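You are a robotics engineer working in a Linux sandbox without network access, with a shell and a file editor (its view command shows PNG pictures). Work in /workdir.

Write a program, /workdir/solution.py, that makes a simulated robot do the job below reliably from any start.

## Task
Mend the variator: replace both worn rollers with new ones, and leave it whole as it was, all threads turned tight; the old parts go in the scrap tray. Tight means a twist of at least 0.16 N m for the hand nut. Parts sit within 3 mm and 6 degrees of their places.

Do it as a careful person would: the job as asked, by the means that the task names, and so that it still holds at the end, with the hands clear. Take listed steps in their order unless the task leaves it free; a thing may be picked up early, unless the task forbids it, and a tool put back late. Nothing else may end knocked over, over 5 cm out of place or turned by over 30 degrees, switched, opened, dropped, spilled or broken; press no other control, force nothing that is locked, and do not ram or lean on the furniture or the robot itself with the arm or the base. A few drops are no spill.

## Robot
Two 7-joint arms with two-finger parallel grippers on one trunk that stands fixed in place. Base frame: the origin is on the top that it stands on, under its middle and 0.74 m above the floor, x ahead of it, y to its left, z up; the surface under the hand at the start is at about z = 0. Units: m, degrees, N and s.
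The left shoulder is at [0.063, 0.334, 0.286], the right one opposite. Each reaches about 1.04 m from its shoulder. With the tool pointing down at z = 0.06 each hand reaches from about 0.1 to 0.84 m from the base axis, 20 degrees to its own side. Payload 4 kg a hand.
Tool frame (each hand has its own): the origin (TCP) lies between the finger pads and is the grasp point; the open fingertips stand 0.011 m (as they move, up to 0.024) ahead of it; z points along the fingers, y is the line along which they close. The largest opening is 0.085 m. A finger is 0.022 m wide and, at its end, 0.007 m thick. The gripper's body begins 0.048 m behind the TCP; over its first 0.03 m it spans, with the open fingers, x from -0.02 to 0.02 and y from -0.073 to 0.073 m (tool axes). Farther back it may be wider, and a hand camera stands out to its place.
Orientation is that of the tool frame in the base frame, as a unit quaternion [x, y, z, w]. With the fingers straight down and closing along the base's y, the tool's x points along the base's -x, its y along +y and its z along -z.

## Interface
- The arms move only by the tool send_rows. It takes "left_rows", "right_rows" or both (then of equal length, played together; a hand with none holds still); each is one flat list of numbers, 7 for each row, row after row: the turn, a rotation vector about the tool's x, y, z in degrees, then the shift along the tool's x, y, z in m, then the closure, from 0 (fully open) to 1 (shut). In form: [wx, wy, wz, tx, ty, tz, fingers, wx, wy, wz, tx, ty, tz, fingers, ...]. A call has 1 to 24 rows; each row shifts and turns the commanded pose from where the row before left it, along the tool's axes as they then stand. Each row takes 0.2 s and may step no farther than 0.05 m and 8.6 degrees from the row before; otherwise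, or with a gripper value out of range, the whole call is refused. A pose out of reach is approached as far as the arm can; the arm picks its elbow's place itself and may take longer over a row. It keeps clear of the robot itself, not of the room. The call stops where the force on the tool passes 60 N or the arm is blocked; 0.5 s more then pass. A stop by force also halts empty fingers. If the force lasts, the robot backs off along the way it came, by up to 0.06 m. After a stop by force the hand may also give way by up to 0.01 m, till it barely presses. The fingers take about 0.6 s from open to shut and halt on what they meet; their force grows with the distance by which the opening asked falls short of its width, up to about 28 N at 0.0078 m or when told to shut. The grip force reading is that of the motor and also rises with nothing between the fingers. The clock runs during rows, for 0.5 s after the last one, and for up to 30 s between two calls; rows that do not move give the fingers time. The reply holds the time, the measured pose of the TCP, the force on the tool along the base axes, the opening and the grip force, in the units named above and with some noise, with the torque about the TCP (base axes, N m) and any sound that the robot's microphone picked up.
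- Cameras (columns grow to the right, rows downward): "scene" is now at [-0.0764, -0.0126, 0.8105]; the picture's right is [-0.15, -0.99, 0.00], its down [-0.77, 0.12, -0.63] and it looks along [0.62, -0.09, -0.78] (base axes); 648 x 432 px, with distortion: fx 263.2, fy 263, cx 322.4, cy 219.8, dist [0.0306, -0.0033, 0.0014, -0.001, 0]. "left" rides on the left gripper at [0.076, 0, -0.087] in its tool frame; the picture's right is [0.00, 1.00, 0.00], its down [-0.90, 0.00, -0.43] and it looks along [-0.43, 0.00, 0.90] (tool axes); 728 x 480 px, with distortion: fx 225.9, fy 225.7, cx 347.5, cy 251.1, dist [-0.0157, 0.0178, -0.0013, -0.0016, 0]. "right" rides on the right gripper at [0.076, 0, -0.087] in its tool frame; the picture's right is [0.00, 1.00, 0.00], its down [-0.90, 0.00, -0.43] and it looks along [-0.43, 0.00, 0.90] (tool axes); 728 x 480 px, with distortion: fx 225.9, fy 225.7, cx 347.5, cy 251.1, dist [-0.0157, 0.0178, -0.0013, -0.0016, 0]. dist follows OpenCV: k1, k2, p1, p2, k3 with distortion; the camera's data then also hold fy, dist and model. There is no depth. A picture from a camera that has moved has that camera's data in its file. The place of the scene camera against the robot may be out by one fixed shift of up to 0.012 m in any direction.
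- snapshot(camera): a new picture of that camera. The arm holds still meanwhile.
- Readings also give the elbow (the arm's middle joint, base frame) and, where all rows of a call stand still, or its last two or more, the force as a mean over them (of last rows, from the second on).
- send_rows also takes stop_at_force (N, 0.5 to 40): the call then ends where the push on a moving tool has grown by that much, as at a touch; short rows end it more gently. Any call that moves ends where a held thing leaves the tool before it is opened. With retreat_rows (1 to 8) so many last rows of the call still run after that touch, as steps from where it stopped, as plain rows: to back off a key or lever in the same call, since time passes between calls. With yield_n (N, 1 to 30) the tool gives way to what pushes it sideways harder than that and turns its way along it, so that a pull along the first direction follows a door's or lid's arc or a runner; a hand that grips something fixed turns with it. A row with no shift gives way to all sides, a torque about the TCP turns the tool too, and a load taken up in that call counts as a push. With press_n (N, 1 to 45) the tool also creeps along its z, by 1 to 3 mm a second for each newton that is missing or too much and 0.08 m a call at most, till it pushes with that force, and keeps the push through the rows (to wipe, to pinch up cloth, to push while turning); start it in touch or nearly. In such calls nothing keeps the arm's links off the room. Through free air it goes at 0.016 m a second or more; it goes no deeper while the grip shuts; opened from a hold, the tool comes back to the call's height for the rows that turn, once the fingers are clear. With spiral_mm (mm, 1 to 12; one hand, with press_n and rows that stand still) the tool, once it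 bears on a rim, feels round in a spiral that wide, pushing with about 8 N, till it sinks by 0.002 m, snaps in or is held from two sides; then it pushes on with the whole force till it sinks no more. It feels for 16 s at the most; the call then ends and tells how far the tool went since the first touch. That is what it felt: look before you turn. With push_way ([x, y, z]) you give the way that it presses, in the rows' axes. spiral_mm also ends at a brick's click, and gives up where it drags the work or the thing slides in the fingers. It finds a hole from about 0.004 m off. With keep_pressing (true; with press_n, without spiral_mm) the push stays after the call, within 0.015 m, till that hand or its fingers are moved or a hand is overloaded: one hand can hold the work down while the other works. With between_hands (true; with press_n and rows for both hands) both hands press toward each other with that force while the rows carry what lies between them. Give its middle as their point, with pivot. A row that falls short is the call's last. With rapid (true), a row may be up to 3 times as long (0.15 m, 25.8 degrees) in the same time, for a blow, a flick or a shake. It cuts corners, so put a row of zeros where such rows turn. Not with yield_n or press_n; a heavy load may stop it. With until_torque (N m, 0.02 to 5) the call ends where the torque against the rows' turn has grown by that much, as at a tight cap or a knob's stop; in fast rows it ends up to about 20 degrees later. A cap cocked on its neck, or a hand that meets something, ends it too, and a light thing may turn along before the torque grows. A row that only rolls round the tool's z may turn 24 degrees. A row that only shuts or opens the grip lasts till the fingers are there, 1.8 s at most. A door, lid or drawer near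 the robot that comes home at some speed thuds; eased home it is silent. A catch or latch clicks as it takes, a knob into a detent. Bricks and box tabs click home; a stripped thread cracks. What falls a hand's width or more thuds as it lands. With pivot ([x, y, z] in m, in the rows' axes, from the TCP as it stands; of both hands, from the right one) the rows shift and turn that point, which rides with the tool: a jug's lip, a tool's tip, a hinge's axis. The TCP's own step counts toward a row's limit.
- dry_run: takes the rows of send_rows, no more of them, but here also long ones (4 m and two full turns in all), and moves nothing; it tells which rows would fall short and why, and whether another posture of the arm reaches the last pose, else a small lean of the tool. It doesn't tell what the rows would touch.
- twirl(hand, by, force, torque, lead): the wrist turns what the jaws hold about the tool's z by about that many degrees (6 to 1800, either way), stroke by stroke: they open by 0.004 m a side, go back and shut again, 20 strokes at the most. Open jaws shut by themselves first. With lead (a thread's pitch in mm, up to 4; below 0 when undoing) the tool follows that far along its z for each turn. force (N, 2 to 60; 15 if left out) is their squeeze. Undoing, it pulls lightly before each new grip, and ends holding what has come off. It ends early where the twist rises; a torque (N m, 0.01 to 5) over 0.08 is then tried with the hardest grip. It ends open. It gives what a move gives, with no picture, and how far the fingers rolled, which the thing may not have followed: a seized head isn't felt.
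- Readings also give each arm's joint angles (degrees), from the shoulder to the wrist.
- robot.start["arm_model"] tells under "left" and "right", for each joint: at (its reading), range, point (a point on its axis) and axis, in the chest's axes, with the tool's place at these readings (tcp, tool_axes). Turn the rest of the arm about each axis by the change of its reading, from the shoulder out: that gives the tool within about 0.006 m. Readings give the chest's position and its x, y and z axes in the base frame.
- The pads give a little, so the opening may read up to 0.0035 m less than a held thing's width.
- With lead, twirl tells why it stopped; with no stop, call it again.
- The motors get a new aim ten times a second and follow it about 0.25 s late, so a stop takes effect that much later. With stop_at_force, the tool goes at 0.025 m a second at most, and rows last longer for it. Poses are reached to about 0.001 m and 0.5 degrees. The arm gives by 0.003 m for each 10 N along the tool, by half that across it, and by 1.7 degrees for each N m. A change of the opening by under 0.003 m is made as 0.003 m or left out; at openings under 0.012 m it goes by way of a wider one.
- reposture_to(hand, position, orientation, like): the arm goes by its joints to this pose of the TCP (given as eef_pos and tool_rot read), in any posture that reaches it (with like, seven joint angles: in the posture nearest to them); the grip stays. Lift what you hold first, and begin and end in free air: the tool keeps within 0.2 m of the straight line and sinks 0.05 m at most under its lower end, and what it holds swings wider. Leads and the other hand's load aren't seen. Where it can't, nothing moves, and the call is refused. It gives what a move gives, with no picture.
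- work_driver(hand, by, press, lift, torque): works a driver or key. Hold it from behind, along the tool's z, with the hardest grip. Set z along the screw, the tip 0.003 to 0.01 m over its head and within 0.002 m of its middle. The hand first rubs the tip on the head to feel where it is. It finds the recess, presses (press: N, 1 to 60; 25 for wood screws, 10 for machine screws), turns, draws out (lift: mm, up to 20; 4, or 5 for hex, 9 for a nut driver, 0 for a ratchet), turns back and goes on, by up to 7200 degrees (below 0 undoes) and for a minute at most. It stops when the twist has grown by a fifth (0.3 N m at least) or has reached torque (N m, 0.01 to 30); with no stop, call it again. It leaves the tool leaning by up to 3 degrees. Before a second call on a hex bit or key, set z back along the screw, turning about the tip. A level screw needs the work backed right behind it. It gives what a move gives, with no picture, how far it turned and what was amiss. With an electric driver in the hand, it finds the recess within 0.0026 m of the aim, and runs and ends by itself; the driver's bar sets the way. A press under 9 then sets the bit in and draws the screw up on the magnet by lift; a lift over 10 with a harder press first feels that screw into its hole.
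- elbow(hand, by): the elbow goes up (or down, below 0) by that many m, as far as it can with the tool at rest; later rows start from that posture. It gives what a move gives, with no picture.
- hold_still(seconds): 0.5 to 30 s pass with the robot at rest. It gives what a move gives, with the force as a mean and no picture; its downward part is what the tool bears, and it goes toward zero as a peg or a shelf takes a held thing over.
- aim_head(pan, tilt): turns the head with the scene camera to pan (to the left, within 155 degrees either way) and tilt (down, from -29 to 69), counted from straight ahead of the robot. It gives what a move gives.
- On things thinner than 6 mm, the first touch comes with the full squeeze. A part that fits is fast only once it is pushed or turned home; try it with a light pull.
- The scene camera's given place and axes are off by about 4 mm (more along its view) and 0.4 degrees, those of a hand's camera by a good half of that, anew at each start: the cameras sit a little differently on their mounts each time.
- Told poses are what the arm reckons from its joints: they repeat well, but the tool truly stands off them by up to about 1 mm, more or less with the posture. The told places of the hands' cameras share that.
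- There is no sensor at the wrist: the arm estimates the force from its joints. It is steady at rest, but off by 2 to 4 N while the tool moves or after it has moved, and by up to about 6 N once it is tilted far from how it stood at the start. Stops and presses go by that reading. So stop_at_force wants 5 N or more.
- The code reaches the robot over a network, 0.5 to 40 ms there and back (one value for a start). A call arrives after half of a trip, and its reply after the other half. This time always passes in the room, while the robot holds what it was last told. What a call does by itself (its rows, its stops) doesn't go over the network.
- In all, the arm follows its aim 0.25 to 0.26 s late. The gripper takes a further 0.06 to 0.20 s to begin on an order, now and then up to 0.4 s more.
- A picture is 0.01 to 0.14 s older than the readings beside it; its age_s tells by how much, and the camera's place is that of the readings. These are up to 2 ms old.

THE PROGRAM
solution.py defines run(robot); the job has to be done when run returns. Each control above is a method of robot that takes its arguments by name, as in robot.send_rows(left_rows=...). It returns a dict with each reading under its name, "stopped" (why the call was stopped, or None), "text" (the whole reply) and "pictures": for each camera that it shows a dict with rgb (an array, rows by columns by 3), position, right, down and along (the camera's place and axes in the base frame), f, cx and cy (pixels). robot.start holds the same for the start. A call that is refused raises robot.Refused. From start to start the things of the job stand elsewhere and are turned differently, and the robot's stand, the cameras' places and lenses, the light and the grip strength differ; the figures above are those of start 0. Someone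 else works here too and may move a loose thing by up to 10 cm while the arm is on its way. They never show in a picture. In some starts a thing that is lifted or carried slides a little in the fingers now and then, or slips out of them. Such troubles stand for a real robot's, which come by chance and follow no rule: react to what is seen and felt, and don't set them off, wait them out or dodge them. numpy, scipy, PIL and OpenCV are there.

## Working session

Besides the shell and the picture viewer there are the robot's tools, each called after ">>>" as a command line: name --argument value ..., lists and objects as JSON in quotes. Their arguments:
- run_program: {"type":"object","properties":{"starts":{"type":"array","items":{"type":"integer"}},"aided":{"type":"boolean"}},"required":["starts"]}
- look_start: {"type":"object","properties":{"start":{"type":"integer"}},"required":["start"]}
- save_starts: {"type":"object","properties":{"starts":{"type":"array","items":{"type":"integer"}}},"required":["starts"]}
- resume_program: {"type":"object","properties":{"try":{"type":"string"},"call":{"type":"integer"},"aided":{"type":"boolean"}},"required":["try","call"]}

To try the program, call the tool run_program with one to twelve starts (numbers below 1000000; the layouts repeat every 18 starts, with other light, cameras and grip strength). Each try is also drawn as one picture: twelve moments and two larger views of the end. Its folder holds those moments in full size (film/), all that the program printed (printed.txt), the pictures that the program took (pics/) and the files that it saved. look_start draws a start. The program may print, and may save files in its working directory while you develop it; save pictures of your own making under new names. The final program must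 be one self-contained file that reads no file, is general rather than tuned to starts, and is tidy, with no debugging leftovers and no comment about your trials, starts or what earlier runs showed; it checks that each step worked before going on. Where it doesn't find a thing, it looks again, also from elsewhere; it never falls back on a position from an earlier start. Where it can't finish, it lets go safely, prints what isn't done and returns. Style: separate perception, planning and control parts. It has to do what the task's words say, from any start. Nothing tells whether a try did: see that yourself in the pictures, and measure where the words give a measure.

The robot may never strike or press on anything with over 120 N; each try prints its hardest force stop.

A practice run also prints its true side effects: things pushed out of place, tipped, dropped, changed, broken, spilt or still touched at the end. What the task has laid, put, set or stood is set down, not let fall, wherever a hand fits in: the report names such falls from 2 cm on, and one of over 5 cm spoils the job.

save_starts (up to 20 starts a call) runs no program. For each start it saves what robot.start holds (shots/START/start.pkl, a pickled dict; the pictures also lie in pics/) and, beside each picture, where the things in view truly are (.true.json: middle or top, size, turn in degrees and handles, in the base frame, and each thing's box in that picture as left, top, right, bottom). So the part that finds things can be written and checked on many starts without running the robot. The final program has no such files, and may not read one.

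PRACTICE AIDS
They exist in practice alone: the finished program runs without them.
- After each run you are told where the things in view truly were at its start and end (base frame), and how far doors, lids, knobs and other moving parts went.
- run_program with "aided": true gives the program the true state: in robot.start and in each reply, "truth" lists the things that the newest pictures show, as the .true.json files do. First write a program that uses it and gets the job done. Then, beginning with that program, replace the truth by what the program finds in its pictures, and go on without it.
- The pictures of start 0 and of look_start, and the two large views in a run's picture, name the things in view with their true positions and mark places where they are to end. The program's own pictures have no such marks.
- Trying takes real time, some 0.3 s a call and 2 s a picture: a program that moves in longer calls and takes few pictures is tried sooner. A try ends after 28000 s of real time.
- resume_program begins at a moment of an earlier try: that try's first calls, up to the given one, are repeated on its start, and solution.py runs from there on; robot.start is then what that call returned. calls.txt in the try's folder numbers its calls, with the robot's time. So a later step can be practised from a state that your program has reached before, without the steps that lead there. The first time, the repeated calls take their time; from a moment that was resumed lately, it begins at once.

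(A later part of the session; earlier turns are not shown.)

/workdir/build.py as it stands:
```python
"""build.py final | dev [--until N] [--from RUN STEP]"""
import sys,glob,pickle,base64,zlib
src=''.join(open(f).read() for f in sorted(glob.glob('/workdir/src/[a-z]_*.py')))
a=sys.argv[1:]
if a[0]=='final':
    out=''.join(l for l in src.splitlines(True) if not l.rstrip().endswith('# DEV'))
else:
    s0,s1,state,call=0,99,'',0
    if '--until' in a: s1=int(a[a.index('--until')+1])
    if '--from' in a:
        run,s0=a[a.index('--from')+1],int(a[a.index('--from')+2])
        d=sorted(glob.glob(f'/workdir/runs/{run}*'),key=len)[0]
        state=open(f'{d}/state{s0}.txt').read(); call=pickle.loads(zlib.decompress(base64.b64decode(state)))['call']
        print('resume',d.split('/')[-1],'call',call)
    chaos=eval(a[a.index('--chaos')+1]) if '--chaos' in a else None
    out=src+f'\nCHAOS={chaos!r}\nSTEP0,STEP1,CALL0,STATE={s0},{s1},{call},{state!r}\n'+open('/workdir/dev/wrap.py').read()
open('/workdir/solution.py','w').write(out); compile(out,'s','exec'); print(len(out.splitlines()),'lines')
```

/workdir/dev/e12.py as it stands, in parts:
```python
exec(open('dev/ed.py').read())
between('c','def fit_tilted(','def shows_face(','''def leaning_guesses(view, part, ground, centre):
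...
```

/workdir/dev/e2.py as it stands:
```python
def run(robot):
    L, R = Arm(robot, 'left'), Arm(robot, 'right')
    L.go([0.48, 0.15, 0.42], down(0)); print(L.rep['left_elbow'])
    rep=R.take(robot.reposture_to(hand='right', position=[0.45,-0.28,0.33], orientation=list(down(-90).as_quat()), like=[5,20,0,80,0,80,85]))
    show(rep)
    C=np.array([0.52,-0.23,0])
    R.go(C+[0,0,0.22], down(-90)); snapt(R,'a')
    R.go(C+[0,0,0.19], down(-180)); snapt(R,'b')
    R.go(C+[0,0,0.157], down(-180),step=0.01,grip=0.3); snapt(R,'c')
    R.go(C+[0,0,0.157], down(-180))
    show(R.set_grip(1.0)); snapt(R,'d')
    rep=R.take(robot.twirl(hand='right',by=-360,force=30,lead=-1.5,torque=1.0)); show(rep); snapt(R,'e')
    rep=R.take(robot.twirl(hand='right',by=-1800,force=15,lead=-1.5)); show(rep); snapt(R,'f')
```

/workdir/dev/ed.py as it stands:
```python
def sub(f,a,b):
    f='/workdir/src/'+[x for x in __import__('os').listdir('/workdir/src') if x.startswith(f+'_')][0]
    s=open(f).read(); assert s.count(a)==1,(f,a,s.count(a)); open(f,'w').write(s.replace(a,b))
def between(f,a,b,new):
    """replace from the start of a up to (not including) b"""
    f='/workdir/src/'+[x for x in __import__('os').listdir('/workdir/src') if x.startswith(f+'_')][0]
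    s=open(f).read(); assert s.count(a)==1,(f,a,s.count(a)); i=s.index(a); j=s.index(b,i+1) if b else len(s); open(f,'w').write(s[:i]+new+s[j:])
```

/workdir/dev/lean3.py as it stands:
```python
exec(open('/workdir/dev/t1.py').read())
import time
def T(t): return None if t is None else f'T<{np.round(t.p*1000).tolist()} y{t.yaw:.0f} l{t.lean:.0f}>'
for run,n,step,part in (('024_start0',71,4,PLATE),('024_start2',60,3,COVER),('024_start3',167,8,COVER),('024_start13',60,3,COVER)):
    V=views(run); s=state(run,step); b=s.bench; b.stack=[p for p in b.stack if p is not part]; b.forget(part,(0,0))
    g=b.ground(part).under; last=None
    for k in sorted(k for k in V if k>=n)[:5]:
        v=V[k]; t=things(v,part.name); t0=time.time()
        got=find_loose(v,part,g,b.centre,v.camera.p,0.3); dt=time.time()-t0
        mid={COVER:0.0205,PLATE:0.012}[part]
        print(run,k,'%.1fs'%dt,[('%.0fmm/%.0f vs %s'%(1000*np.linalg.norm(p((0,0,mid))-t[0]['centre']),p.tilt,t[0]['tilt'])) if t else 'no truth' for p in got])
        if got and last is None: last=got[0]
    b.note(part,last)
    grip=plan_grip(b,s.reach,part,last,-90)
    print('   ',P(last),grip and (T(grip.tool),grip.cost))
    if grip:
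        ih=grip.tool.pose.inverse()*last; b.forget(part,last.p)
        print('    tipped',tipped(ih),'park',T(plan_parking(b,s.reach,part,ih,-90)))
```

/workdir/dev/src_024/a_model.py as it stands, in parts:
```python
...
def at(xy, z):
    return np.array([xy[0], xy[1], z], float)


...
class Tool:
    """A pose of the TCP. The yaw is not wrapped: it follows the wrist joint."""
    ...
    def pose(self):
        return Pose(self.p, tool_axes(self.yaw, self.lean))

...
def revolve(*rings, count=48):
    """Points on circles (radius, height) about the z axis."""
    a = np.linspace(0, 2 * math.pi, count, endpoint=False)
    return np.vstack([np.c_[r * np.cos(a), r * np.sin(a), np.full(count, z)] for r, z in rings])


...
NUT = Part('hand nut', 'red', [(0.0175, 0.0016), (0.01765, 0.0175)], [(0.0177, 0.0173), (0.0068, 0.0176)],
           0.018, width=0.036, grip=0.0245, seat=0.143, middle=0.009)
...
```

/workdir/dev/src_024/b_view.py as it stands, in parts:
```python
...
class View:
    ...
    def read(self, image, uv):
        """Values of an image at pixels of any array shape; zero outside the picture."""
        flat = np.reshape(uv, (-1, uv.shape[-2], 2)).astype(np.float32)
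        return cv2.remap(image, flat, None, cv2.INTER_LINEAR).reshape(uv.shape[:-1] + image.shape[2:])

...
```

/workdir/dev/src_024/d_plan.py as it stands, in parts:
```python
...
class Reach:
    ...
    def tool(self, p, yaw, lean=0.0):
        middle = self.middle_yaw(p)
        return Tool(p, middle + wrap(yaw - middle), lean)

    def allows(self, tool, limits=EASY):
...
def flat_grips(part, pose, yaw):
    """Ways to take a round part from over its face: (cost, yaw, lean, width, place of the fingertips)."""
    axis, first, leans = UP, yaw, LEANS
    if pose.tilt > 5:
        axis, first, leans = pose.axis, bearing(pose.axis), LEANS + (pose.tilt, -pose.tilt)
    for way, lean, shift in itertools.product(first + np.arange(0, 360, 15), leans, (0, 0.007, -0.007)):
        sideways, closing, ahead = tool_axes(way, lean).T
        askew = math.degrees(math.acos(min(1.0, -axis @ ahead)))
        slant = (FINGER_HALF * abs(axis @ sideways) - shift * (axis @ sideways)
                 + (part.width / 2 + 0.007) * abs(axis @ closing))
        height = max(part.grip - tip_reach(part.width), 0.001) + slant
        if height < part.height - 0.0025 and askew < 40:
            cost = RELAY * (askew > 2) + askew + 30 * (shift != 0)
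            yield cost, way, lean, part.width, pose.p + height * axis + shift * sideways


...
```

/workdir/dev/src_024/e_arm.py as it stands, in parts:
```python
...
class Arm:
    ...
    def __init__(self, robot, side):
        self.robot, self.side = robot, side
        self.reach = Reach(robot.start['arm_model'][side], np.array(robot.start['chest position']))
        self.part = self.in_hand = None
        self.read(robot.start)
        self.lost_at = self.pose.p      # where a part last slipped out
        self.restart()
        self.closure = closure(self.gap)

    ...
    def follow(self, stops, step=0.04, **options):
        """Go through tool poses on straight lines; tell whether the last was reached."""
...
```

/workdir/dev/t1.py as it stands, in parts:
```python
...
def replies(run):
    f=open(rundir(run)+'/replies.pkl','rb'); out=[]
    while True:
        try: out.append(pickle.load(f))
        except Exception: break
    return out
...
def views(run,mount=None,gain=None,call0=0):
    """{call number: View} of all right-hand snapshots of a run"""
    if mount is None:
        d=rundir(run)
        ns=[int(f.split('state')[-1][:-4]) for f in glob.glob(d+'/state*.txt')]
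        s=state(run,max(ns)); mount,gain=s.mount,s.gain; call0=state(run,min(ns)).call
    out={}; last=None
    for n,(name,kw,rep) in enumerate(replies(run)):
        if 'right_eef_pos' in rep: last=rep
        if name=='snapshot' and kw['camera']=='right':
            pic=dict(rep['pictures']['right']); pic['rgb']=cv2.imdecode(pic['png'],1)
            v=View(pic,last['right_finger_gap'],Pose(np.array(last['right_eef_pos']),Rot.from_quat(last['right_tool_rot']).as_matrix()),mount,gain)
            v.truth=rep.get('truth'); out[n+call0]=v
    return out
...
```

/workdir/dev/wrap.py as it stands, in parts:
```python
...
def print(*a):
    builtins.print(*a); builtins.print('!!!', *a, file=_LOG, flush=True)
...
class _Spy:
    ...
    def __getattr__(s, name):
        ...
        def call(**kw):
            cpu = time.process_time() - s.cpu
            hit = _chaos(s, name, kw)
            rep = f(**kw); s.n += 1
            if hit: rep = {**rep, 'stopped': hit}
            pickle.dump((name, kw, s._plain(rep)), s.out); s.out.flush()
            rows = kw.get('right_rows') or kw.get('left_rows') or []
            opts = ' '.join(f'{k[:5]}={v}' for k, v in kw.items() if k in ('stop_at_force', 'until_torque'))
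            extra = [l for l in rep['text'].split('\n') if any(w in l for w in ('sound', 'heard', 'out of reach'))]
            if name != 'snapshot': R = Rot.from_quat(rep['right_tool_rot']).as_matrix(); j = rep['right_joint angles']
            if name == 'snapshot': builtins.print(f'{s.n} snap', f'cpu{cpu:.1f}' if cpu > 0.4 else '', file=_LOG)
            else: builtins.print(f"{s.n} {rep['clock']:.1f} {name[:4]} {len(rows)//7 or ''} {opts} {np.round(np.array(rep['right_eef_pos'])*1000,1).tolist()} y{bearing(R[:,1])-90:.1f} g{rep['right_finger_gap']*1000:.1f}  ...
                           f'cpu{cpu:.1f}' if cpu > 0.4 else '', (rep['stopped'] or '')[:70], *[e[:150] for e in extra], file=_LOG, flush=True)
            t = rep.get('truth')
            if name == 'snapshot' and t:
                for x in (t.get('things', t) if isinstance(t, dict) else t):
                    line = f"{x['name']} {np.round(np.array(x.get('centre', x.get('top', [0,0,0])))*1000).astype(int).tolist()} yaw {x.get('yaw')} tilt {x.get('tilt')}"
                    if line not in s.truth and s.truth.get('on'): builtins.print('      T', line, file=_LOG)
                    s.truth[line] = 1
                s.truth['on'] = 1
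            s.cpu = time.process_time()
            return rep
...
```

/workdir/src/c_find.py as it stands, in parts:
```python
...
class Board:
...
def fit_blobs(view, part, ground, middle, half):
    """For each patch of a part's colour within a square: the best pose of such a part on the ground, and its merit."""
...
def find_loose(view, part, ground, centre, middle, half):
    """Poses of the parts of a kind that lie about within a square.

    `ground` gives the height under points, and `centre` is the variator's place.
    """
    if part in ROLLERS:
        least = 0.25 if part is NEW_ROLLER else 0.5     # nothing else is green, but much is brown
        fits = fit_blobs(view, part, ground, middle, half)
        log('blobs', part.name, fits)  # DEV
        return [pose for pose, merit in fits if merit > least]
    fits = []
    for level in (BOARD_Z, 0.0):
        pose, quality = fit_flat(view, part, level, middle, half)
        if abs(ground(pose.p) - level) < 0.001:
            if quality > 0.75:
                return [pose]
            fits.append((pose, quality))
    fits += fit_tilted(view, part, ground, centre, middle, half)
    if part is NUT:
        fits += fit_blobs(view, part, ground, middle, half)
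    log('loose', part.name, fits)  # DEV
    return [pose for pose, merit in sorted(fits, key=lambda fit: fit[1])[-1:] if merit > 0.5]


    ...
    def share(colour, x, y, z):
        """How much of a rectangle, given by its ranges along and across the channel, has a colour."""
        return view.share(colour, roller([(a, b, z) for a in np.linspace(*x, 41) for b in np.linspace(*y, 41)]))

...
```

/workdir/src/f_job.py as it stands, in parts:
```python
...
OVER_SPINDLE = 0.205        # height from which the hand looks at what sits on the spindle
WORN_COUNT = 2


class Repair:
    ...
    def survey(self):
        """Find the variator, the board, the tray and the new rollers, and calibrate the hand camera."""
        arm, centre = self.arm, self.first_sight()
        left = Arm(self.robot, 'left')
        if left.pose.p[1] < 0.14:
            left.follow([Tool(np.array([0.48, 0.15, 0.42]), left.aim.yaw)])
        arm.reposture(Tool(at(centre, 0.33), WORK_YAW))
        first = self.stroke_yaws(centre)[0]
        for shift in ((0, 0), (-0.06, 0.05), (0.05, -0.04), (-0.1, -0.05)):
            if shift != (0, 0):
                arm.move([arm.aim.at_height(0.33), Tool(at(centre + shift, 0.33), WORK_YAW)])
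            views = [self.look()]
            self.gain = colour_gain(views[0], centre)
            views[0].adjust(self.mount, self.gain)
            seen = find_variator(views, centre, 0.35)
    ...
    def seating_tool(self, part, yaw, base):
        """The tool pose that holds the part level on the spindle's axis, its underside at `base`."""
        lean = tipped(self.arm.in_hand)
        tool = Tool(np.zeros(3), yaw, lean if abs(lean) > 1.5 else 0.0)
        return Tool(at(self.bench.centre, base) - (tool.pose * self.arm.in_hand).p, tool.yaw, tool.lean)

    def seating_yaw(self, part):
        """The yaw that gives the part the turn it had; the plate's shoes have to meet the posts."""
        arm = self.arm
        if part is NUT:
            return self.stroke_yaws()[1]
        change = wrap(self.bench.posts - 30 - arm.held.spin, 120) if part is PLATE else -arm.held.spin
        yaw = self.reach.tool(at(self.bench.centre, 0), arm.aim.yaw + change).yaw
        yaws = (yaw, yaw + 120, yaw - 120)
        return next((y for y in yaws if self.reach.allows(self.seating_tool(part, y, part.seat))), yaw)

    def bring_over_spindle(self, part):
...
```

```bash
cd /workdir; sed -n 438,520p runs/025_start4/log.txt | cut -c1-330 | grep -v "^      T\|hold\|variator <"; grep -n "j-\?[0-9]*," runs/025_start4/log.txt | sed -n 195,232p | awk '{print $1,$2,$3,$4,$5,$6,$7,$8,$9,$14,$15,$16}' | head -0
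```

```text
242 400.7 send 24  [532.5, -171.5, 223.6] y-103.9 g27.7 F[0.3, -0.5, -1.0] Tz0.03 j-68,24  
243 406.1 send 24  [520.1, -218.7, 223.2] y68.2 g27.7 F[1.2, -1.6, -1.2] Tz-0.39 j-118,175   right hand out of reach, approached as far as the arm can: row 24 (row 24: joint 6, 7 at its end (1 is at the shoulder); short by 0.003 m and 8.0 degr
!!! Trying again: the arm was stopped on its way.
244 407.0 send 2  [518.9, -218.2, 234.3] y68.1 g27.7 F[-0.8, -1.5, -0.9] Tz-0.35 j-118,175   right hand out of reach, approached as far as the arm can: row 2 (row 2: joint 6, 7 at its end (1 is at the shoulder); short by 0.009 m and 0.0 degree
245 413.1 send 24  [538.7, -174.3, 229.6] y-108.2 g27.7 F[0.3, -2.1, -2.1] Tz-0.24 j-71,18  
246 418.4 send 24  [558.6, -130.0, 225.1] y75.3 g27.7 F[1.0, -1.8, -2.1] Tz-0.07 j-27,-139  
247 420.1 send 2  [559.5, -128.1, 224.2] y68.0 g27.7 F[-1.2, -1.9, -2.5] Tz-0.05 j-25,-145  
248 snap 
249 425.5 send 24  [542.1, -172.9, 224.6] y-115.1 g27.7 F[1.2, -0.6, -1.2] Tz-0.4 j-69,12  
250 430.8 send 24  [523.9, -218.3, 224.5] y62.3 g27.7 F[0.9, -2.5, -0.6] Tz-0.3 j-103,175  
251 431.8 send 7  [520.9, -219.5, 223.8] y67.8 g27.7 F[1.2, -1.0, -2.3] Tz-0.04 j-118,175   right hand out of reach, approached as far as the arm can: row 2 (row 2: joint 6, 7 at its end (1 is at the shoulder); short by 0.002 m and 7.0 degree
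!!! Trying again: the arm was stopped on its way.
252 432.7 send 2  [519.4, -218.9, 234.0] y67.8 g27.7 F[1.0, -1.2, -3.2] Tz-0.05 j-118,175   right hand out of reach, approached as far as the arm can: row 2 (row 2: joint 6, 7 at its end (1 is at the shoulder); short by 0.01 m and 0.0 degrees
253 438.1 send 24  [539.3, -174.0, 228.4] y-108.2 g27.7 F[-0.6, -1.1, -1.1] Tz-0.14 j-72,19  
254 443.4 send 24  [558.8, -129.2, 225.4] y75.0 g27.7 F[-0.1, -2.8, -0.5] Tz-0.24 j-27,-139  
255 444.3 send 2  [559.9, -127.3, 224.2] y67.8 g27.7 F[0.5, -2.1, -2.8] Tz-0.04 j-25,-145  
256 snap 
257 449.7 send 24  [541.5, -173.8, 224.2] y-115.0 g27.7 F[-0.7, -1.9, -2.0] Tz-0.13 j-70,12  
258 455.0 send 24  [523.5, -218.4, 223.8] y61.8 g27.7 F[-0.3, -2.7, -2.2] Tz-0.08 j-103,175  
259 456.0 send 7  [521.3, -219.1, 223.1] y68.2 g27.7 F[0.7, -0.8, -2.1] Tz-0.08 j-118,175   right hand out of reach, approached as far as the arm can: row 2 (row 2: joint 6, 7 at its end (1 is at the shoulder); short by 0.002 m and 7.0 degree
!!! Trying again: the arm was stopped on its way.
260 456.9 send 2  [519.5, -218.4, 233.3] y67.8 g27.7 F[0.4, -1.9, -1.9] Tz-0.22 j-118,175   right hand out of reach, approached as far as the arm can: row 2 (row 2: joint 6, 7 at its end (1 is at the shoulder); short by 0.01 m and 0.0 degrees
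261 462.3 send 24  [539.9, -174.5, 228.5] y-108.1 g27.7 F[0.5, -0.8, -0.7] Tz-0.18 j-72,19  
262 467.6 send 24  [560.0, -130.8, 224.0] y75.3 g27.7 F[-1.3, -2.2, -0.9] Tz-0.06 j-29,-140  
263 468.5 send 2  [561.0, -128.9, 223.5] y67.8 g27.7 F[-0.7, -1.3, -1.7] Tz-0.15 j-26,-146  
264 snap 
265 473.9 send 24  [541.6, -173.2, 223.5] y-115.4 g27.7 F[0.9, -1.1, -1.7] Tz-0.14 j-70,12  
266 479.2 send 24  [523.9, -219.0, 223.5] y61.7 g27.7 F[-1.3, -1.5, -1.0] Tz-0.08 j-103,175  
267 480.2 send 7  [521.8, -219.7, 222.7] y67.8 g27.7 F[0.1, -2.0, -1.3] Tz-0.09 j-117,175   right hand out of reach, approached as far as the arm can: row 2 (row 2: joint 6, 7 at its end (1 is at the shoulder); short by 0.002 m and 7.0 degree
!!! Trying again: the arm was stopped on its way.
268 481.1 send 2  [520.0, -219.7, 232.2] y67.8 g27.7 F[0.8, -1.7, -1.1] Tz-0.15 j-118,175   right hand out of reach, approached as far as the arm can: row 2 (row 2: joint 6, 7 at its end (1 is at the shoulder); short by 0.01 m and 0.0 degrees
269 486.5 send 24  [539.6, -174.4, 227.2] y-108.6 g27.7 F[-0.3, -0.8, -2.0] Tz-0.06 j-70,19  
270 491.8 send 24  [560.1, -129.6, 223.0] y75.0 g27.7 F[0.9, -1.0, -0.5] Tz-0.22 j-28,-139  
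271 492.7 send 2  [560.9, -128.0, 222.2] y67.7 g27.7 F[-1.1, -1.1, -1.5] Tz-0.27 j-26,-146  
272 snap 
273 498.1 send 24  [541.3, -172.7, 222.7] y-115.4 g27.7 F[-0.4, -1.6, -1.8] Tz-0.16 j-70,12  
274 503.4 send 24  [523.4, -218.2, 222.0] y62.0 g27.7 F[0.6, -1.1, -1.6] Tz-0.13 j-103,175  
275 504.4 send 7  [521.6, -219.2, 221.7] y68.0 g27.7 F[0.3, -1.0, -1.0] Tz-0.19 j-117,175   right hand out of reach, approached as far as the arm can: row 2 (row 2: joint 6, 7 at its end (1 is at the shoulder); short by 0.002 m and 7.0 degree
!!! Trying again: the arm was stopped on its way.
276 505.3 send 2  [520.2, -217.9, 231.5] y68.0 g27.7 F[1.1, 0.8, -2.2] Tz-0.21 j-117,175   right hand out of reach, approached as far as the arm can: row 2 (row 2: joint 6, 7 at its end (1 is at the shoulder); short by 0.01 m and 0.0 degrees
277 510.6 send 24  [539.4, -174.1, 227.2] y-108.7 g27.7 F[0.1, -1.8, -2.1] Tz-0.19 j-71,19  
278 516.0 send 24  [558.9, -130.0, 223.0] y75.0 g27.7 F[0.2, -1.8, -2.0] Tz-0.17 j-27,-139  
279 516.9 send 2  [559.8, -128.0, 222.8] y67.8 g27.7 F[0.2, -1.0, -1.9] Tz-0.25 j-25,-145  
280 snap 
281 522.3 send 24  [541.7, -174.0, 222.6] y-115.4 g27.7 F[0.6, -2.0, -1.7] Tz-0.12 j-69,13  
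282 527.6 send 24  [523.5, -219.2, 222.3] y61.8 g27.7 F[0.0, -0.7, -1.7] Tz-0.3 j-103,175  
283 528.6 send 7  [521.4, -219.6, 221.3] y67.8 g27.7 F[-0.6, -0.5, -1.9] Tz-0.23 j-118,175   right hand out of reach, approached as far as the arm can: row 2 (row 2: joint 6, 7 at its end (1 is at the shoulder); short by 0.002 m and 7.0 degree
!!! Trying again: the arm was stopped on its way.
284 529.5 send 2  [519.4, -219.6, 232.5] y67.8 g27.7 F[0.3, -0.6, -2.7] Tz-0.19 j-118,175   right hand out of reach, approached as far as the arm can: row 2 (row 2: joint 6, 7 at its end (1 is at the shoulder); short by 0.009 m and 0.0 degree
285 534.8 send 24  [538.7, -175.3, 228.0] y-104.7 g27.7 F[1.0, -1.4, -2.3] Tz0.0 j-72,22  
286 540.2 send 24  [560.1, -129.2, 222.2] y75.5 g27.7 F[0.3, -1.5, -1.2] Tz-0.05 j-27,-139  
287 541.1 send 2  [561.4, -127.2, 222.6] y67.7 g27.7 F[0.6, -0.8, -2.5] Tz-0.16 j-25,-146  
288 snap 
289 546.5 send 24  [541.6, -173.2, 222.7] y-115.2 g27.7 F[0.7, -2.3, -2.3] Tz-0.32 j-69,12  
290 551.9 send 24  [524.0, -218.3, 222.3] y61.8 g27.7 F[0.9, -0.8, -0.9] Tz-0.02 j-103,175  
291 552.9 send 7  [521.4, -219.0, 222.0] y68.0 g27.7 F[-0.8, -1.8, -2.3] Tz-0.08 j-118,175   right hand out of reach, approached as far as the arm can: row 2 (row 2: joint 6, 7 at its end (1 is at the shoulder); short by 0.002 m and 7.0 degree
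!!! Trying again: the arm was stopped on its way.
292 553.8 send 2  [519.5, -218.4, 233.1] y68.0 g27.7 F[0.1, -1.0, -2.5] Tz-0.17 j-118,175   right hand out of reach, approached as far as the arm can: row 2 (row 2: joint 6, 7 at its end (1 is at the shoulder); short by 0.009 m and 0.0 degree
293 559.1 send 24  [540.3, -173.7, 228.0] y-108.4 g27.7 F[0.3, -0.9, -0.7] Tz-0.14 j-71,19  
294 564.5 send 24  [559.9, -130.0, 223.8] y75.0 g27.7 F[-0.1, -1.9, -1.2] Tz-0.05 j-28,-140  
295 565.4 send 2  [560.7, -127.8, 223.1] y67.7 g27.7 F[1.7, -0.2, -2.6] Tz-0.22 j-26,-146  
296 snap 
```

```bash
cd /workdir; cat > dev/q6.py <<'E'
exec(open('/workdir/dev/t1.py').read())
R=replies('025_start4')
for n in list(range(196,246)):
    name,kw,rep=R[n]
    if name!='snapshot': print(n,np.round(np.array(rep['right_eef_pos'])*1000),rep['right_joint angles'],np.round(np.array(rep['right_elbow'])*1000))
print(R[0][2]['arm_model']['right']['range'])
E
python dev/q6.py
```

```text
196 [ 518. -229.  205.] [-0.1, 28.3, -18.6, 90.5, 9.7, 62.5, -31.0] [ 258. -336.  657.]
198 [ 429. -202.  212.] [3.2, 18.3, -20.4, 104.6, 7.4, 58.1, -36.6] [ 190. -329.  686.]
200 [ 658. -149.  272.] [5.8, 51.7, -37.5, 39.0, 28.6, 95.4, 61.7] [ 387. -303.  550.]
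202 [ 347. -152.  273.] [-11.4, 11.4, -50.6, 104.9, 9.4, 68.1, 47.9] [ 135. -353.  699.]
204 [ 457. -130.  193.] [26.2, 39.7, -38.7, 95.1, 54.6, 85.2, 35.9] [ 301. -219.  612.]
206 [ 464. -143.  204.] [17.6, 35.5, -42.1, 96.1, 50.8, 79.6, 42.8] [ 292. -264.  631.]
208 [ 456. -130.  193.] [26.6, 39.6, -38.3, 95.1, 54.4, 85.2, 35.4] [ 300. -217.  613.]
210 [ 456. -130.  110.] [28.3, 47.9, -35.8, 99.0, 59.9, 78.6, 26.4] [ 336. -189.  571.]
211 [ 456. -130.   88.] [28.9, 50.2, -34.6, 99.5, 61.3, 76.8, 24.3] [ 344. -180.  558.]
212 [ 456. -130.   88.] [28.6, 50.2, -34.8, 99.2, 61.0, 76.8, 24.9] [ 345. -182.  558.]
213 [ 526. -236.  207.] [-26.3, 51.6, -61.9, 74.1, 25.2, 84.9, 106.9] [ 349. -482.  552.]
215 [ 525. -238.  199.] [-28.6, 51.2, -61.1, 77.0, 23.1, 80.6, 102.2] [ 340. -493.  554.]
216 [ 525. -238.  169.] [-28.4, 53.2, -59.7, 79.3, 24.4, 77.0, 102.3] [ 349. -496.  542.]
217 [ 524. -237.  168.] [-28.3, 53.3, -59.6, 79.4, 24.4, 76.7, 102.4] [ 350. -496.  542.]
218 [ 526. -240.  206.] [-28.2, 50.4, -60.7, 76.1, 22.8, 81.7, 102.6] [ 338. -489.  559.]
219 [ 524. -238.  225.] [-28.0, 49.0, -61.2, 74.5, 21.7, 84.0, 102.4] [ 333. -485.  566.]
220 [ 592. -316.  224.] [-25.5, 44.4, -54.4, 73.9, 35.6, 78.7, 103.3] [ 319. -462.  590.]
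222 [ 523. -236.  207.] [-27.7, 49.3, -60.7, 77.5, 23.6, 80.8, 101.5] [ 335. -484.  564.]
224 [ 523. -237.  199.] [-27.7, 49.3, -60.4, 78.8, 24.2, 79.1, 101.3] [ 335. -484.  564.]
225 [ 523. -236.  139.] [-27.1, 53.4, -57.6, 83.3, 27.1, 71.5, 101.0] [ 354. -490.  541.]
226 [ 523. -237.  139.] [-27.3, 53.4, -57.6, 83.4, 27.1, 71.5, 101.0] [ 353. -491.  541.]
227 [ 523. -237.  205.] [-27.7, 48.7, -60.1, 78.3, 23.4, 79.7, 101.9] [ 332. -483.  568.]
228 [ 517. -231.  205.] [-21.0, 38.4, -55.7, 89.4, 32.6, 70.0, 90.7] [ 297. -430.  619.]
230 [ 255. -124.  108.] [11.8, 23.5, -43.7, 131.1, 28.4, 34.9, 13.0] [ 222. -304.  674.]
232 [ 255. -122.   85.] [16.3, 26.6, -39.0, 132.6, 33.3, 30.4, 8.3] [ 239. -285.  664.]
233 [ 255. -123.   63.] [21.6, 29.2, -33.0, 134.3, 38.7, 25.6, 3.1] [ 250. -261.  655.]
234 [ 255. -123.   63.] [21.7, 29.2, -33.0, 134.3, 38.8, 25.6, 3.0] [ 250. -261.  655.]
235 [ 423. -173.  224.] [-25.2, 42.0, -82.3, 101.2, 42.9, 76.3, 139.3] [ 306. -458.  603.]
236 [ 482. -208.  224.] [-19.6, 77.6, -119.6, 93.8, 74.3, 117.6, 175.3] [ 441. -482.  382.]
237 [ 480. -208.  234.] [-19.6, 76.5, -119.9, 93.1, 73.3, 117.9, 175.3] [ 439. -481.  390.]
238 [ 512. -166.  229.] [-16.6, 45.1, -69.9, 84.0, 42.1, 80.5, 25.2] [ 339. -423.  587.]
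239 [ 543. -124.  224.] [9.4, 35.4, -24.4, 75.8, 14.8, 71.9, -130.7] [ 299. -296.  630.]
240 [ 544. -122.  224.] [10.7, 35.4, -22.3, 75.4, 13.5, 72.0, -137.1] [ 299. -291.  630.]
242 [ 532. -172.  224.] [-15.8, 46.5, -68.1, 81.2, 43.0, 80.7, 23.6] [ 347. -421.  580.]
243 [ 520. -219.  223.] [-19.7, 77.6, -117.6, 86.5, 77.8, 117.7, 175.3] [ 441. -482.  381.]
244 [ 519. -218.  234.] [-19.6, 76.4, -117.8, 85.6, 76.9, 118.1, 175.4] [ 439. -480.  390.]
245 [ 539. -174.  230.] [-16.7, 47.9, -71.2, 80.0, 45.5, 82.8, 18.4] [ 353. -428.  572.]
[[-175.0, 175.0], [-126.0, 126.0], [-175.0, 175.0], [2.0, 145.0], [-175.0, 175.0], [-117.0, 117.0], [-175.0, 175.0]]
```

```bash
cd /workdir; grep -n -A40 "INJECTED drop of dust" runs/025_start13/log.txt | tail -42 | cut -c1-230 | grep -v "loose dust" | head -30; python - <<'E'
import cv2,glob,numpy as np
fs=[sorted(glob.glob(f'/workdir/runs/{r}/film/*'))[3] for r in ('025_start0','025_start13','025_start4','019_start28','019_start29','019_start33')]
ims=[cv2.resize(cv2.imread(f),(640,480)) for f in fs]
cv2.imwrite('/workdir/v.png',np.vstack([np.hstack(ims[:3]),np.hstack(ims[3:])]))
E
```

```text
--
381:207 347.5 send 20  [415.6, -201.6, 223.1] y-156.7 g0.0 F[-1.4, -0.8, 1.1] Tz-0.15 j-33,-8  INJECTED drop of dust cover 0.063 off
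382-!!! Trying again: the dust cover slipped out of the fingers.
383-208 348.6 send 1  [415.6, -201.6, 223.1] y-156.7 g32.0 F[-1.4, -0.8, 1.2] Tz-0.15 j-33,-8  
384-209 349.5 send 2  [415.7, -201.4, 243.2] y-156.8 g32.0 F[-0.6, -0.7, 0.0] Tz-0.16 j-36,-8  
385-210 352.0 send 10  [472.3, -230.7, 204.8] y-90.2 g42.0 F[-0.5, -1.2, 0.4] Tz-0.03 j-47,54  
386-211 snap 
387-      T sliding pulley [471, -231, 89] yaw 3.0 tilt 0
388-      T variator roller [454, -265, 94] yaw -117.0 tilt 10
389-      T variator roller [488, -197, 94] yaw -117.0 tilt 11
390-      T ramp plate [471, -230, 112] yaw 3.0 tilt 0
391-      T dust cover [406, -274, 80] yaw -141.0 tilt 55
392-    variator <[471.8, -231.9, 66.0] ax[0.0, 0.0] sp0.0> [471.6, -231.2]
393-    is_on dust cover <[471.7, -234.5, 95.7] ax[-0.1, -0.5] sp-0.0> 0.2826 0.3
394-212 355.6 send 15  [472.1, -231.0, 205.3] y-189.9 g42.0 F[-0.3, -1.1, 2.0] Tz-0.05 j-22,-33  
395-213 snap 
396-    variator <[472.0, -232.4, 66.0] ax[0.0, 0.0] sp0.0> [472.0, -231.8]
397-    is_on dust cover <[469.4, -231.8, 95.8] ax[-0.4, 0.0] sp0.0> 0.2662 0.3
398-214 357.2 send 5  [340.5, -188.6, 212.5] y-189.8 g42.0 F[0.3, -1.6, 0.1] Tz-0.14 j-26,-42  
399-215 snap 
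401-    search dust cover [<[420.8, -265.7, 68.5] ax[-39.4, -26.2] sp-146.7>]
402-    pick dust cover <[420.8, -265.7, 68.5] ax[-39.4, -26.2] sp-146.7> None
403-216 359.0 send 3  [345.5, -252.3, 178.2] y-189.8 g42.0 F[-0.2, -0.1, 1.0] Tz-0.18 j-22,-30 cpu0.7 
404-217 snap 
406-    pick dust cover <[420.9, -265.6, 68.6] ax[-39.4, -26.2] sp-140.7> None
407-218 362.1 send 11  [382.8, -332.1, 178.5] y-120.2 g42.0 F[-1.6, -0.9, 0.1] Tz-0.07 j-32,49  
408-219 snap 
410-    pick dust cover <[421.2, -265.3, 68.3] ax[-39.3, -26.2] sp-130.8> None
411-220 367.8 send 24  [456.6, -205.5, 188.3] y67.2 g42.0 F[-0.7, -1.1, 1.0] Tz-0.17 j2,-129  
412-221 368.7 send 2  [459.5, -200.3, 188.5] y59.7 g42.0 F[-0.3, -0.3, 0.5] Tz-0.11 j4,-136  
```

View /workdir/v.png

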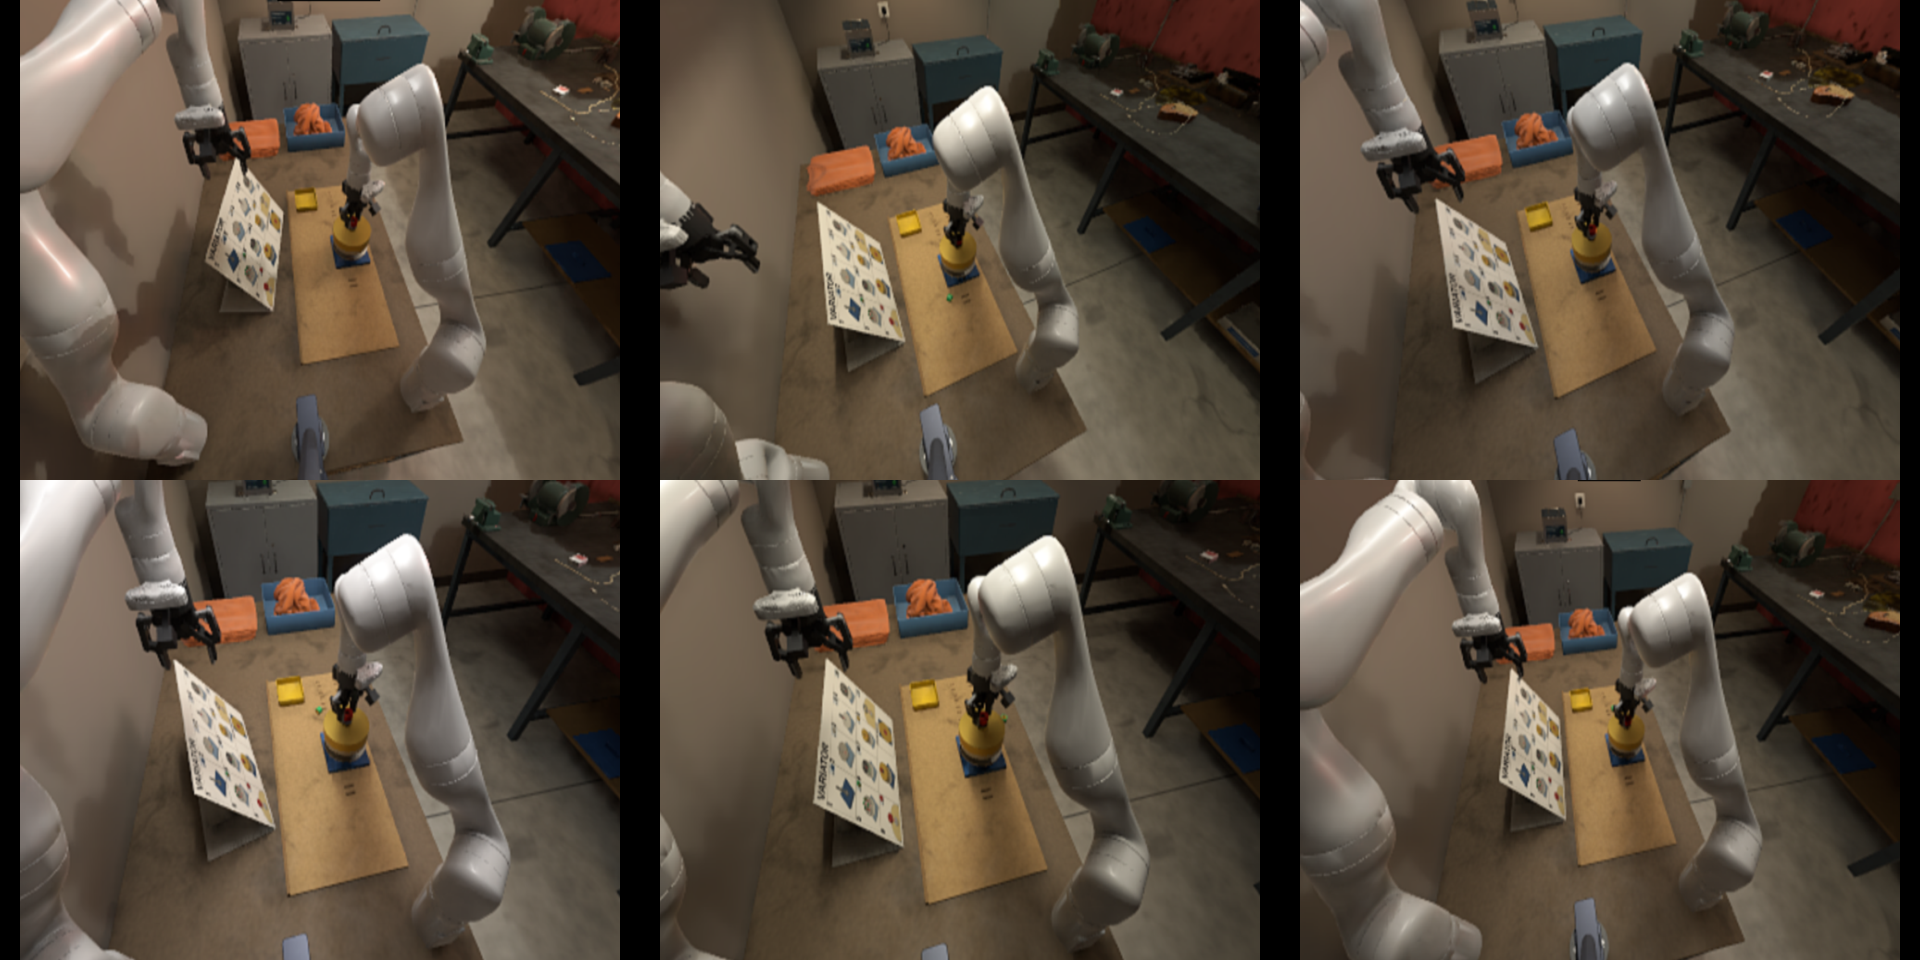

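```bash
cd /workdir; cat > dev/q6.py <<'E'
exec(open('/workdir/dev/t1.py').read())
for d in sorted(glob.glob('/workdir/runs/01[679]_start*'))[:40]:
    R=replies(d.split('/')[-1])
    a=R[0][2]; b=[r for n,k,r in R[1:4] if 'left_elbow' in r][0]
    print(d[-12:],np.round(np.array(a['left_eef_pos'])*1000),np.round(np.array(a['left_elbow'])*1000),np.round(a['left_joint angles']),'->',np.round(np.array(b['left_elbow'])*1000),np.round(b['left_joint angles']))
E
python dev/q6.py
```

```text
s/016_start3 [376.  18. 448.] [161. 235. 683.] [ 45.  19.   1.  57.  -0. 104. 136.] -> [194. 272. 680.] [ 26.  20.   4.  61.  -2.  99. 158.]
s/016_start4 [456.  57. 419.] [214. 248. 669.] [ 30.  24.  -8.  55.   4. 101. 143.] -> [201. 289. 680.] [ 18.  21.  -8.  61.   2.  99. 155.]
s/016_start5 [374. 335. 349.] [168. 100. 621.] [-117.  -36.  -67.   97.  -34.   97. -130.] -> [168. 100. 621.] [-117.  -36.  -67.   97.  -34.   97. -130.]
s/016_start6 [376.  -6. 447.] [177. 223. 676.] [ 44.  22.  -4.  53.   2. 105. 132.] -> [199. 280. 680.] [ 22.  20.  -2.  60.   0.  99. 157.]
s/016_start7 [376.  18. 447.] [153. 228. 683.] [ 50.  19.   9.  58.  -3. 104. 138.] -> [189. 262. 680.] [ 30.  20.  12.  61.  -4.  99. 160.]
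s/016_start8 [460. -16. 411.] [242. 196. 641.] [ 38.  32.  -7.  43.   4. 105. 137.] -> [201. 289. 680.] [ 18.  21.  -7.  60.   2.  99. 155.]
/017_start10 [460.  -7. 382.] [237. 212. 649.] [ 35.  31. -10.  52.   5.  98. 137.] -> [203. 292. 680.] [ 17.  21. -10.  60.   3.  99. 154.]
/017_start11 [457.  50. 371.] [225. 262. 667.] [ 24.  25. -19.  64.   8.  92. 139.] -> [210. 303. 678.] [ 12.  22. -18.  60.   7.  99. 152.]
/017_start12 [457.  52. 382.] [222. 259. 668.] [ 25.  25. -17.  62.   7.  94. 140.] -> [208. 301. 679.] [ 13.  21. -16.  60.   6.  99. 152.]
/017_start14 [376.  -9. 442.] [175. 221. 676.] [ 45.  22.  -2.  54.   1. 104. 133.] -> [196. 278. 680.] [ 23.  20.   0.  61.  -0.  99. 157.]
/017_start15 [457.  55. 402.] [220. 257. 668.] [ 26.  25. -15.  58.   7.  98. 141.] -> [207. 298. 679.] [ 14.  21. -14.  60.   5.  99. 153.]
/017_start16 [459.  33. 396.] [214. 226. 663.] [ 36.  26.  -2.  56.   1.  98. 143.] -> [197. 280. 681.] [ 22.  20.  -1.  61.   0.  99. 157.]
/017_start17 [544.  14. 344.] [299. 207. 610.] [ 28.  40. -12.  43.   8.  98. 143.] -> [205. 299. 680.] [ 14.  21. -14.  61.   5.  99. 153.]
/017_start19 [376.   4. 447.] [157. 215. 679.] [ 52.  21.  11.  55.  -4. 104. 137.] -> [191. 259. 679.] [ 31.  20.  13.  61.  -5.  99. 161.]
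/017_start20 [376.  16. 447.] [158. 230. 683.] [ 48.  19.   6.  57.  -2. 104. 137.] -> [193. 266. 680.] [ 28.  20.   8.  61.  -3.  99. 160.]
/017_start21 [377.   9. 448.] [158. 223. 681.] [ 50.  20.   7.  56.  -3. 104. 137.] -> [190. 264. 680.] [ 29.  20.  10.  61.  -4.  99. 160.]
/017_start22 [458.  50. 376.] [223. 259. 667.] [ 25.  25. -17.  63.   7.  93. 140.] -> [208. 300. 679.] [ 14.  21. -16.  60.   6.  99. 152.]
s/017_start9 [376. -13. 447.] [178. 216. 673.] [ 46.  23.  -2.  52.   1. 105. 132.] -> [197. 278. 680.] [ 23.  20.   0.  61.  -0.  99. 157.]
/019_start23 [374. 336. 390.] [ 76. 234. 695.] [-106.  -12.  -86.   90.  -12.   91. -160.] -> [ 76. 233. 695.] [-106.  -12.  -86.   90.  -12.   91. -160.]
/019_start27 [460.  23. 367.] [216. 222. 661.] [ 36.  27.  -2.  60.   1.  93. 142.] -> [198. 279. 680.] [ 22.  20.  -1.  60.   0.  99. 157.]
/019_start28 [376. -16. 447.] [150. 186. 671.] [ 60.  23.  24.  52. -10. 106. 140.] -> [182. 237. 678.] [ 40.  21.  28.  62. -10. 100. 165.]
/019_start29 [373.  49. 447.] [147. 258. 691.] [ 42.  16.   1.  62.  -0. 102. 139.] -> [195. 271. 680.] [ 26.  20.   5.  61.  -2.  99. 158.]
/019_start30 [376. -24. 447.] [153. 180. 668.] [ 60.  24.  24.  51. -10. 106. 139.] -> [182. 239. 678.] [ 39.  21.  27.  62. -10. 100. 165.]
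/019_start31 [374. 335. 390.] [ 86. 209. 688.] [-107.  -16.  -82.   90.  -16.   92. -155.] -> [ 86. 209. 688.] [-107.  -16.  -82.   90.  -16.   92. -155.]
/019_start32 [459.  30. 412.] [222. 227. 660.] [ 34.  27.  -6.  52.   3. 101. 141.] -> [199. 286. 680.] [ 20.  20.  -5.  61.   2.  99. 156.]
/019_start33 [460.  -3. 374.] [219. 198. 652.] [ 41.  29.   3.  55.  -2.  96. 142.] -> [194. 273. 681.] [ 25.  20.   4.  61.  -2.  99. 158.]
/019_start34 [458.  36. 388.] [210. 227. 665.] [ 36.  26.  -0.  59.   0.  96. 144.] -> [196. 278. 681.] [ 23.  20.   1.  61.  -0.  99. 157.]
/019_start35 [376. -22. 447.] [176. 205. 671.] [ 49.  24.   2.  50.  -1. 106. 133.] -> [195. 272. 680.] [ 26.  20.   4.  61.  -2.  99. 158.]
/019_start36 [376.  16. 447.] [160. 232. 683.] [ 47.  19.   4.  57.  -1. 104. 136.] -> [194. 269. 680.] [ 27.  20.   6.  61.  -2.  99. 159.]
/019_start37 [459.  29. 392.] [221. 231. 662.] [ 33.  27.  -7.  56.   3.  97. 141.] -> [200. 287. 680.] [ 19.  20.  -6.  61.   2.  99. 155.]
```

```bash
cd /workdir; cat > /tmp/e.py <<'E'
exec(open('dev/ed.py').read())
sub('f', """        yaw = self.reach.tool(at(self.bench.centre, 0), arm.aim.yaw + change).yaw
        yaws = (yaw, yaw + 120, yaw - 120)
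        return next((y for y in yaws if self.reach.allows(self.seating_tool(part, y, part.seat))), yaw)
""", """        yaws = [self.reach.tool(at(self.bench.centre, 0), arm.aim.yaw + change + third).yaw for third in (0, 120, -120)]
        return next((yaw for yaw in yaws if self.reach.allows(self.seating_tool(part, yaw, part.seat))), yaws[0])
""")
sub('f', """        if left.pose.p[1] < 0.14:
            left.follow([Tool(np.array([0.48, 0.15, 0.42]), left.aim.yaw)])
""", """        if left.pose.p[1] < LEFT_REST.p[1] + 0.05:
            left.follow([LEFT_REST])
""")
sub('f', """WORN_COUNT = 2
""", """WORN_COUNT = 2
LEFT_REST = Tool(np.array([0.73, 0.15, 0.57]), 0.0, -60.0)     # high up, out of the right arm's way
""")
sub('d', "askew < 40:", "askew < 50:")
sub('c', """    if part is NUT:
        fits += fit_blobs(view, part, ground, middle, half)
""", """    if part is NUT:
        fits += [(pose, merit) for pose, merit in fit_blobs(view, part, ground, middle, half)
                 if view.share(NUT.colour, pose(revolve((0.012, NUT.middle)))) > 0.5]
""")
E
python /tmp/e.py; python build.py dev --until 0; sed -i "s/^for run,n,step,part in .*/for run,n,step,part in (('025_start13',211,8,COVER),('025_start0',79,4,PLATE)):/" dev/lean3.py; python dev/lean3.py
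```

```text
2279 lines
025_start13 211 0.6s []
025_start13 213 0.6s []
025_start13 215 0.6s ['1mm/56 vs 55']
025_start13 217 0.6s ['1mm/56 vs 55']
025_start13 219 0.6s ['1mm/55 vs 55']
    <[420.8, -265.7, 68.4] ax[-39.4, -26.2] sp-143.7> ('T<[387.0, -292.0, 111.0] y-131 l14>', np.float64(174.3443174659446))
    tipped -40.76413435932029 park T<[256.0, -120.0, 84.0] y-90 l-41>
025_start0 79 0.6s ['1mm/56 vs 57']
    <[511.6, -137.8, 60.2] ax[-5.2, 47.0] sp94.0> ('T<[509.0, -110.0, 88.0] y-264 l38>', np.float64(126.24913761450286))
    tipped -17.56713641006749 park T<[508.0, -73.0, 48.0] y-90 l-18>
```

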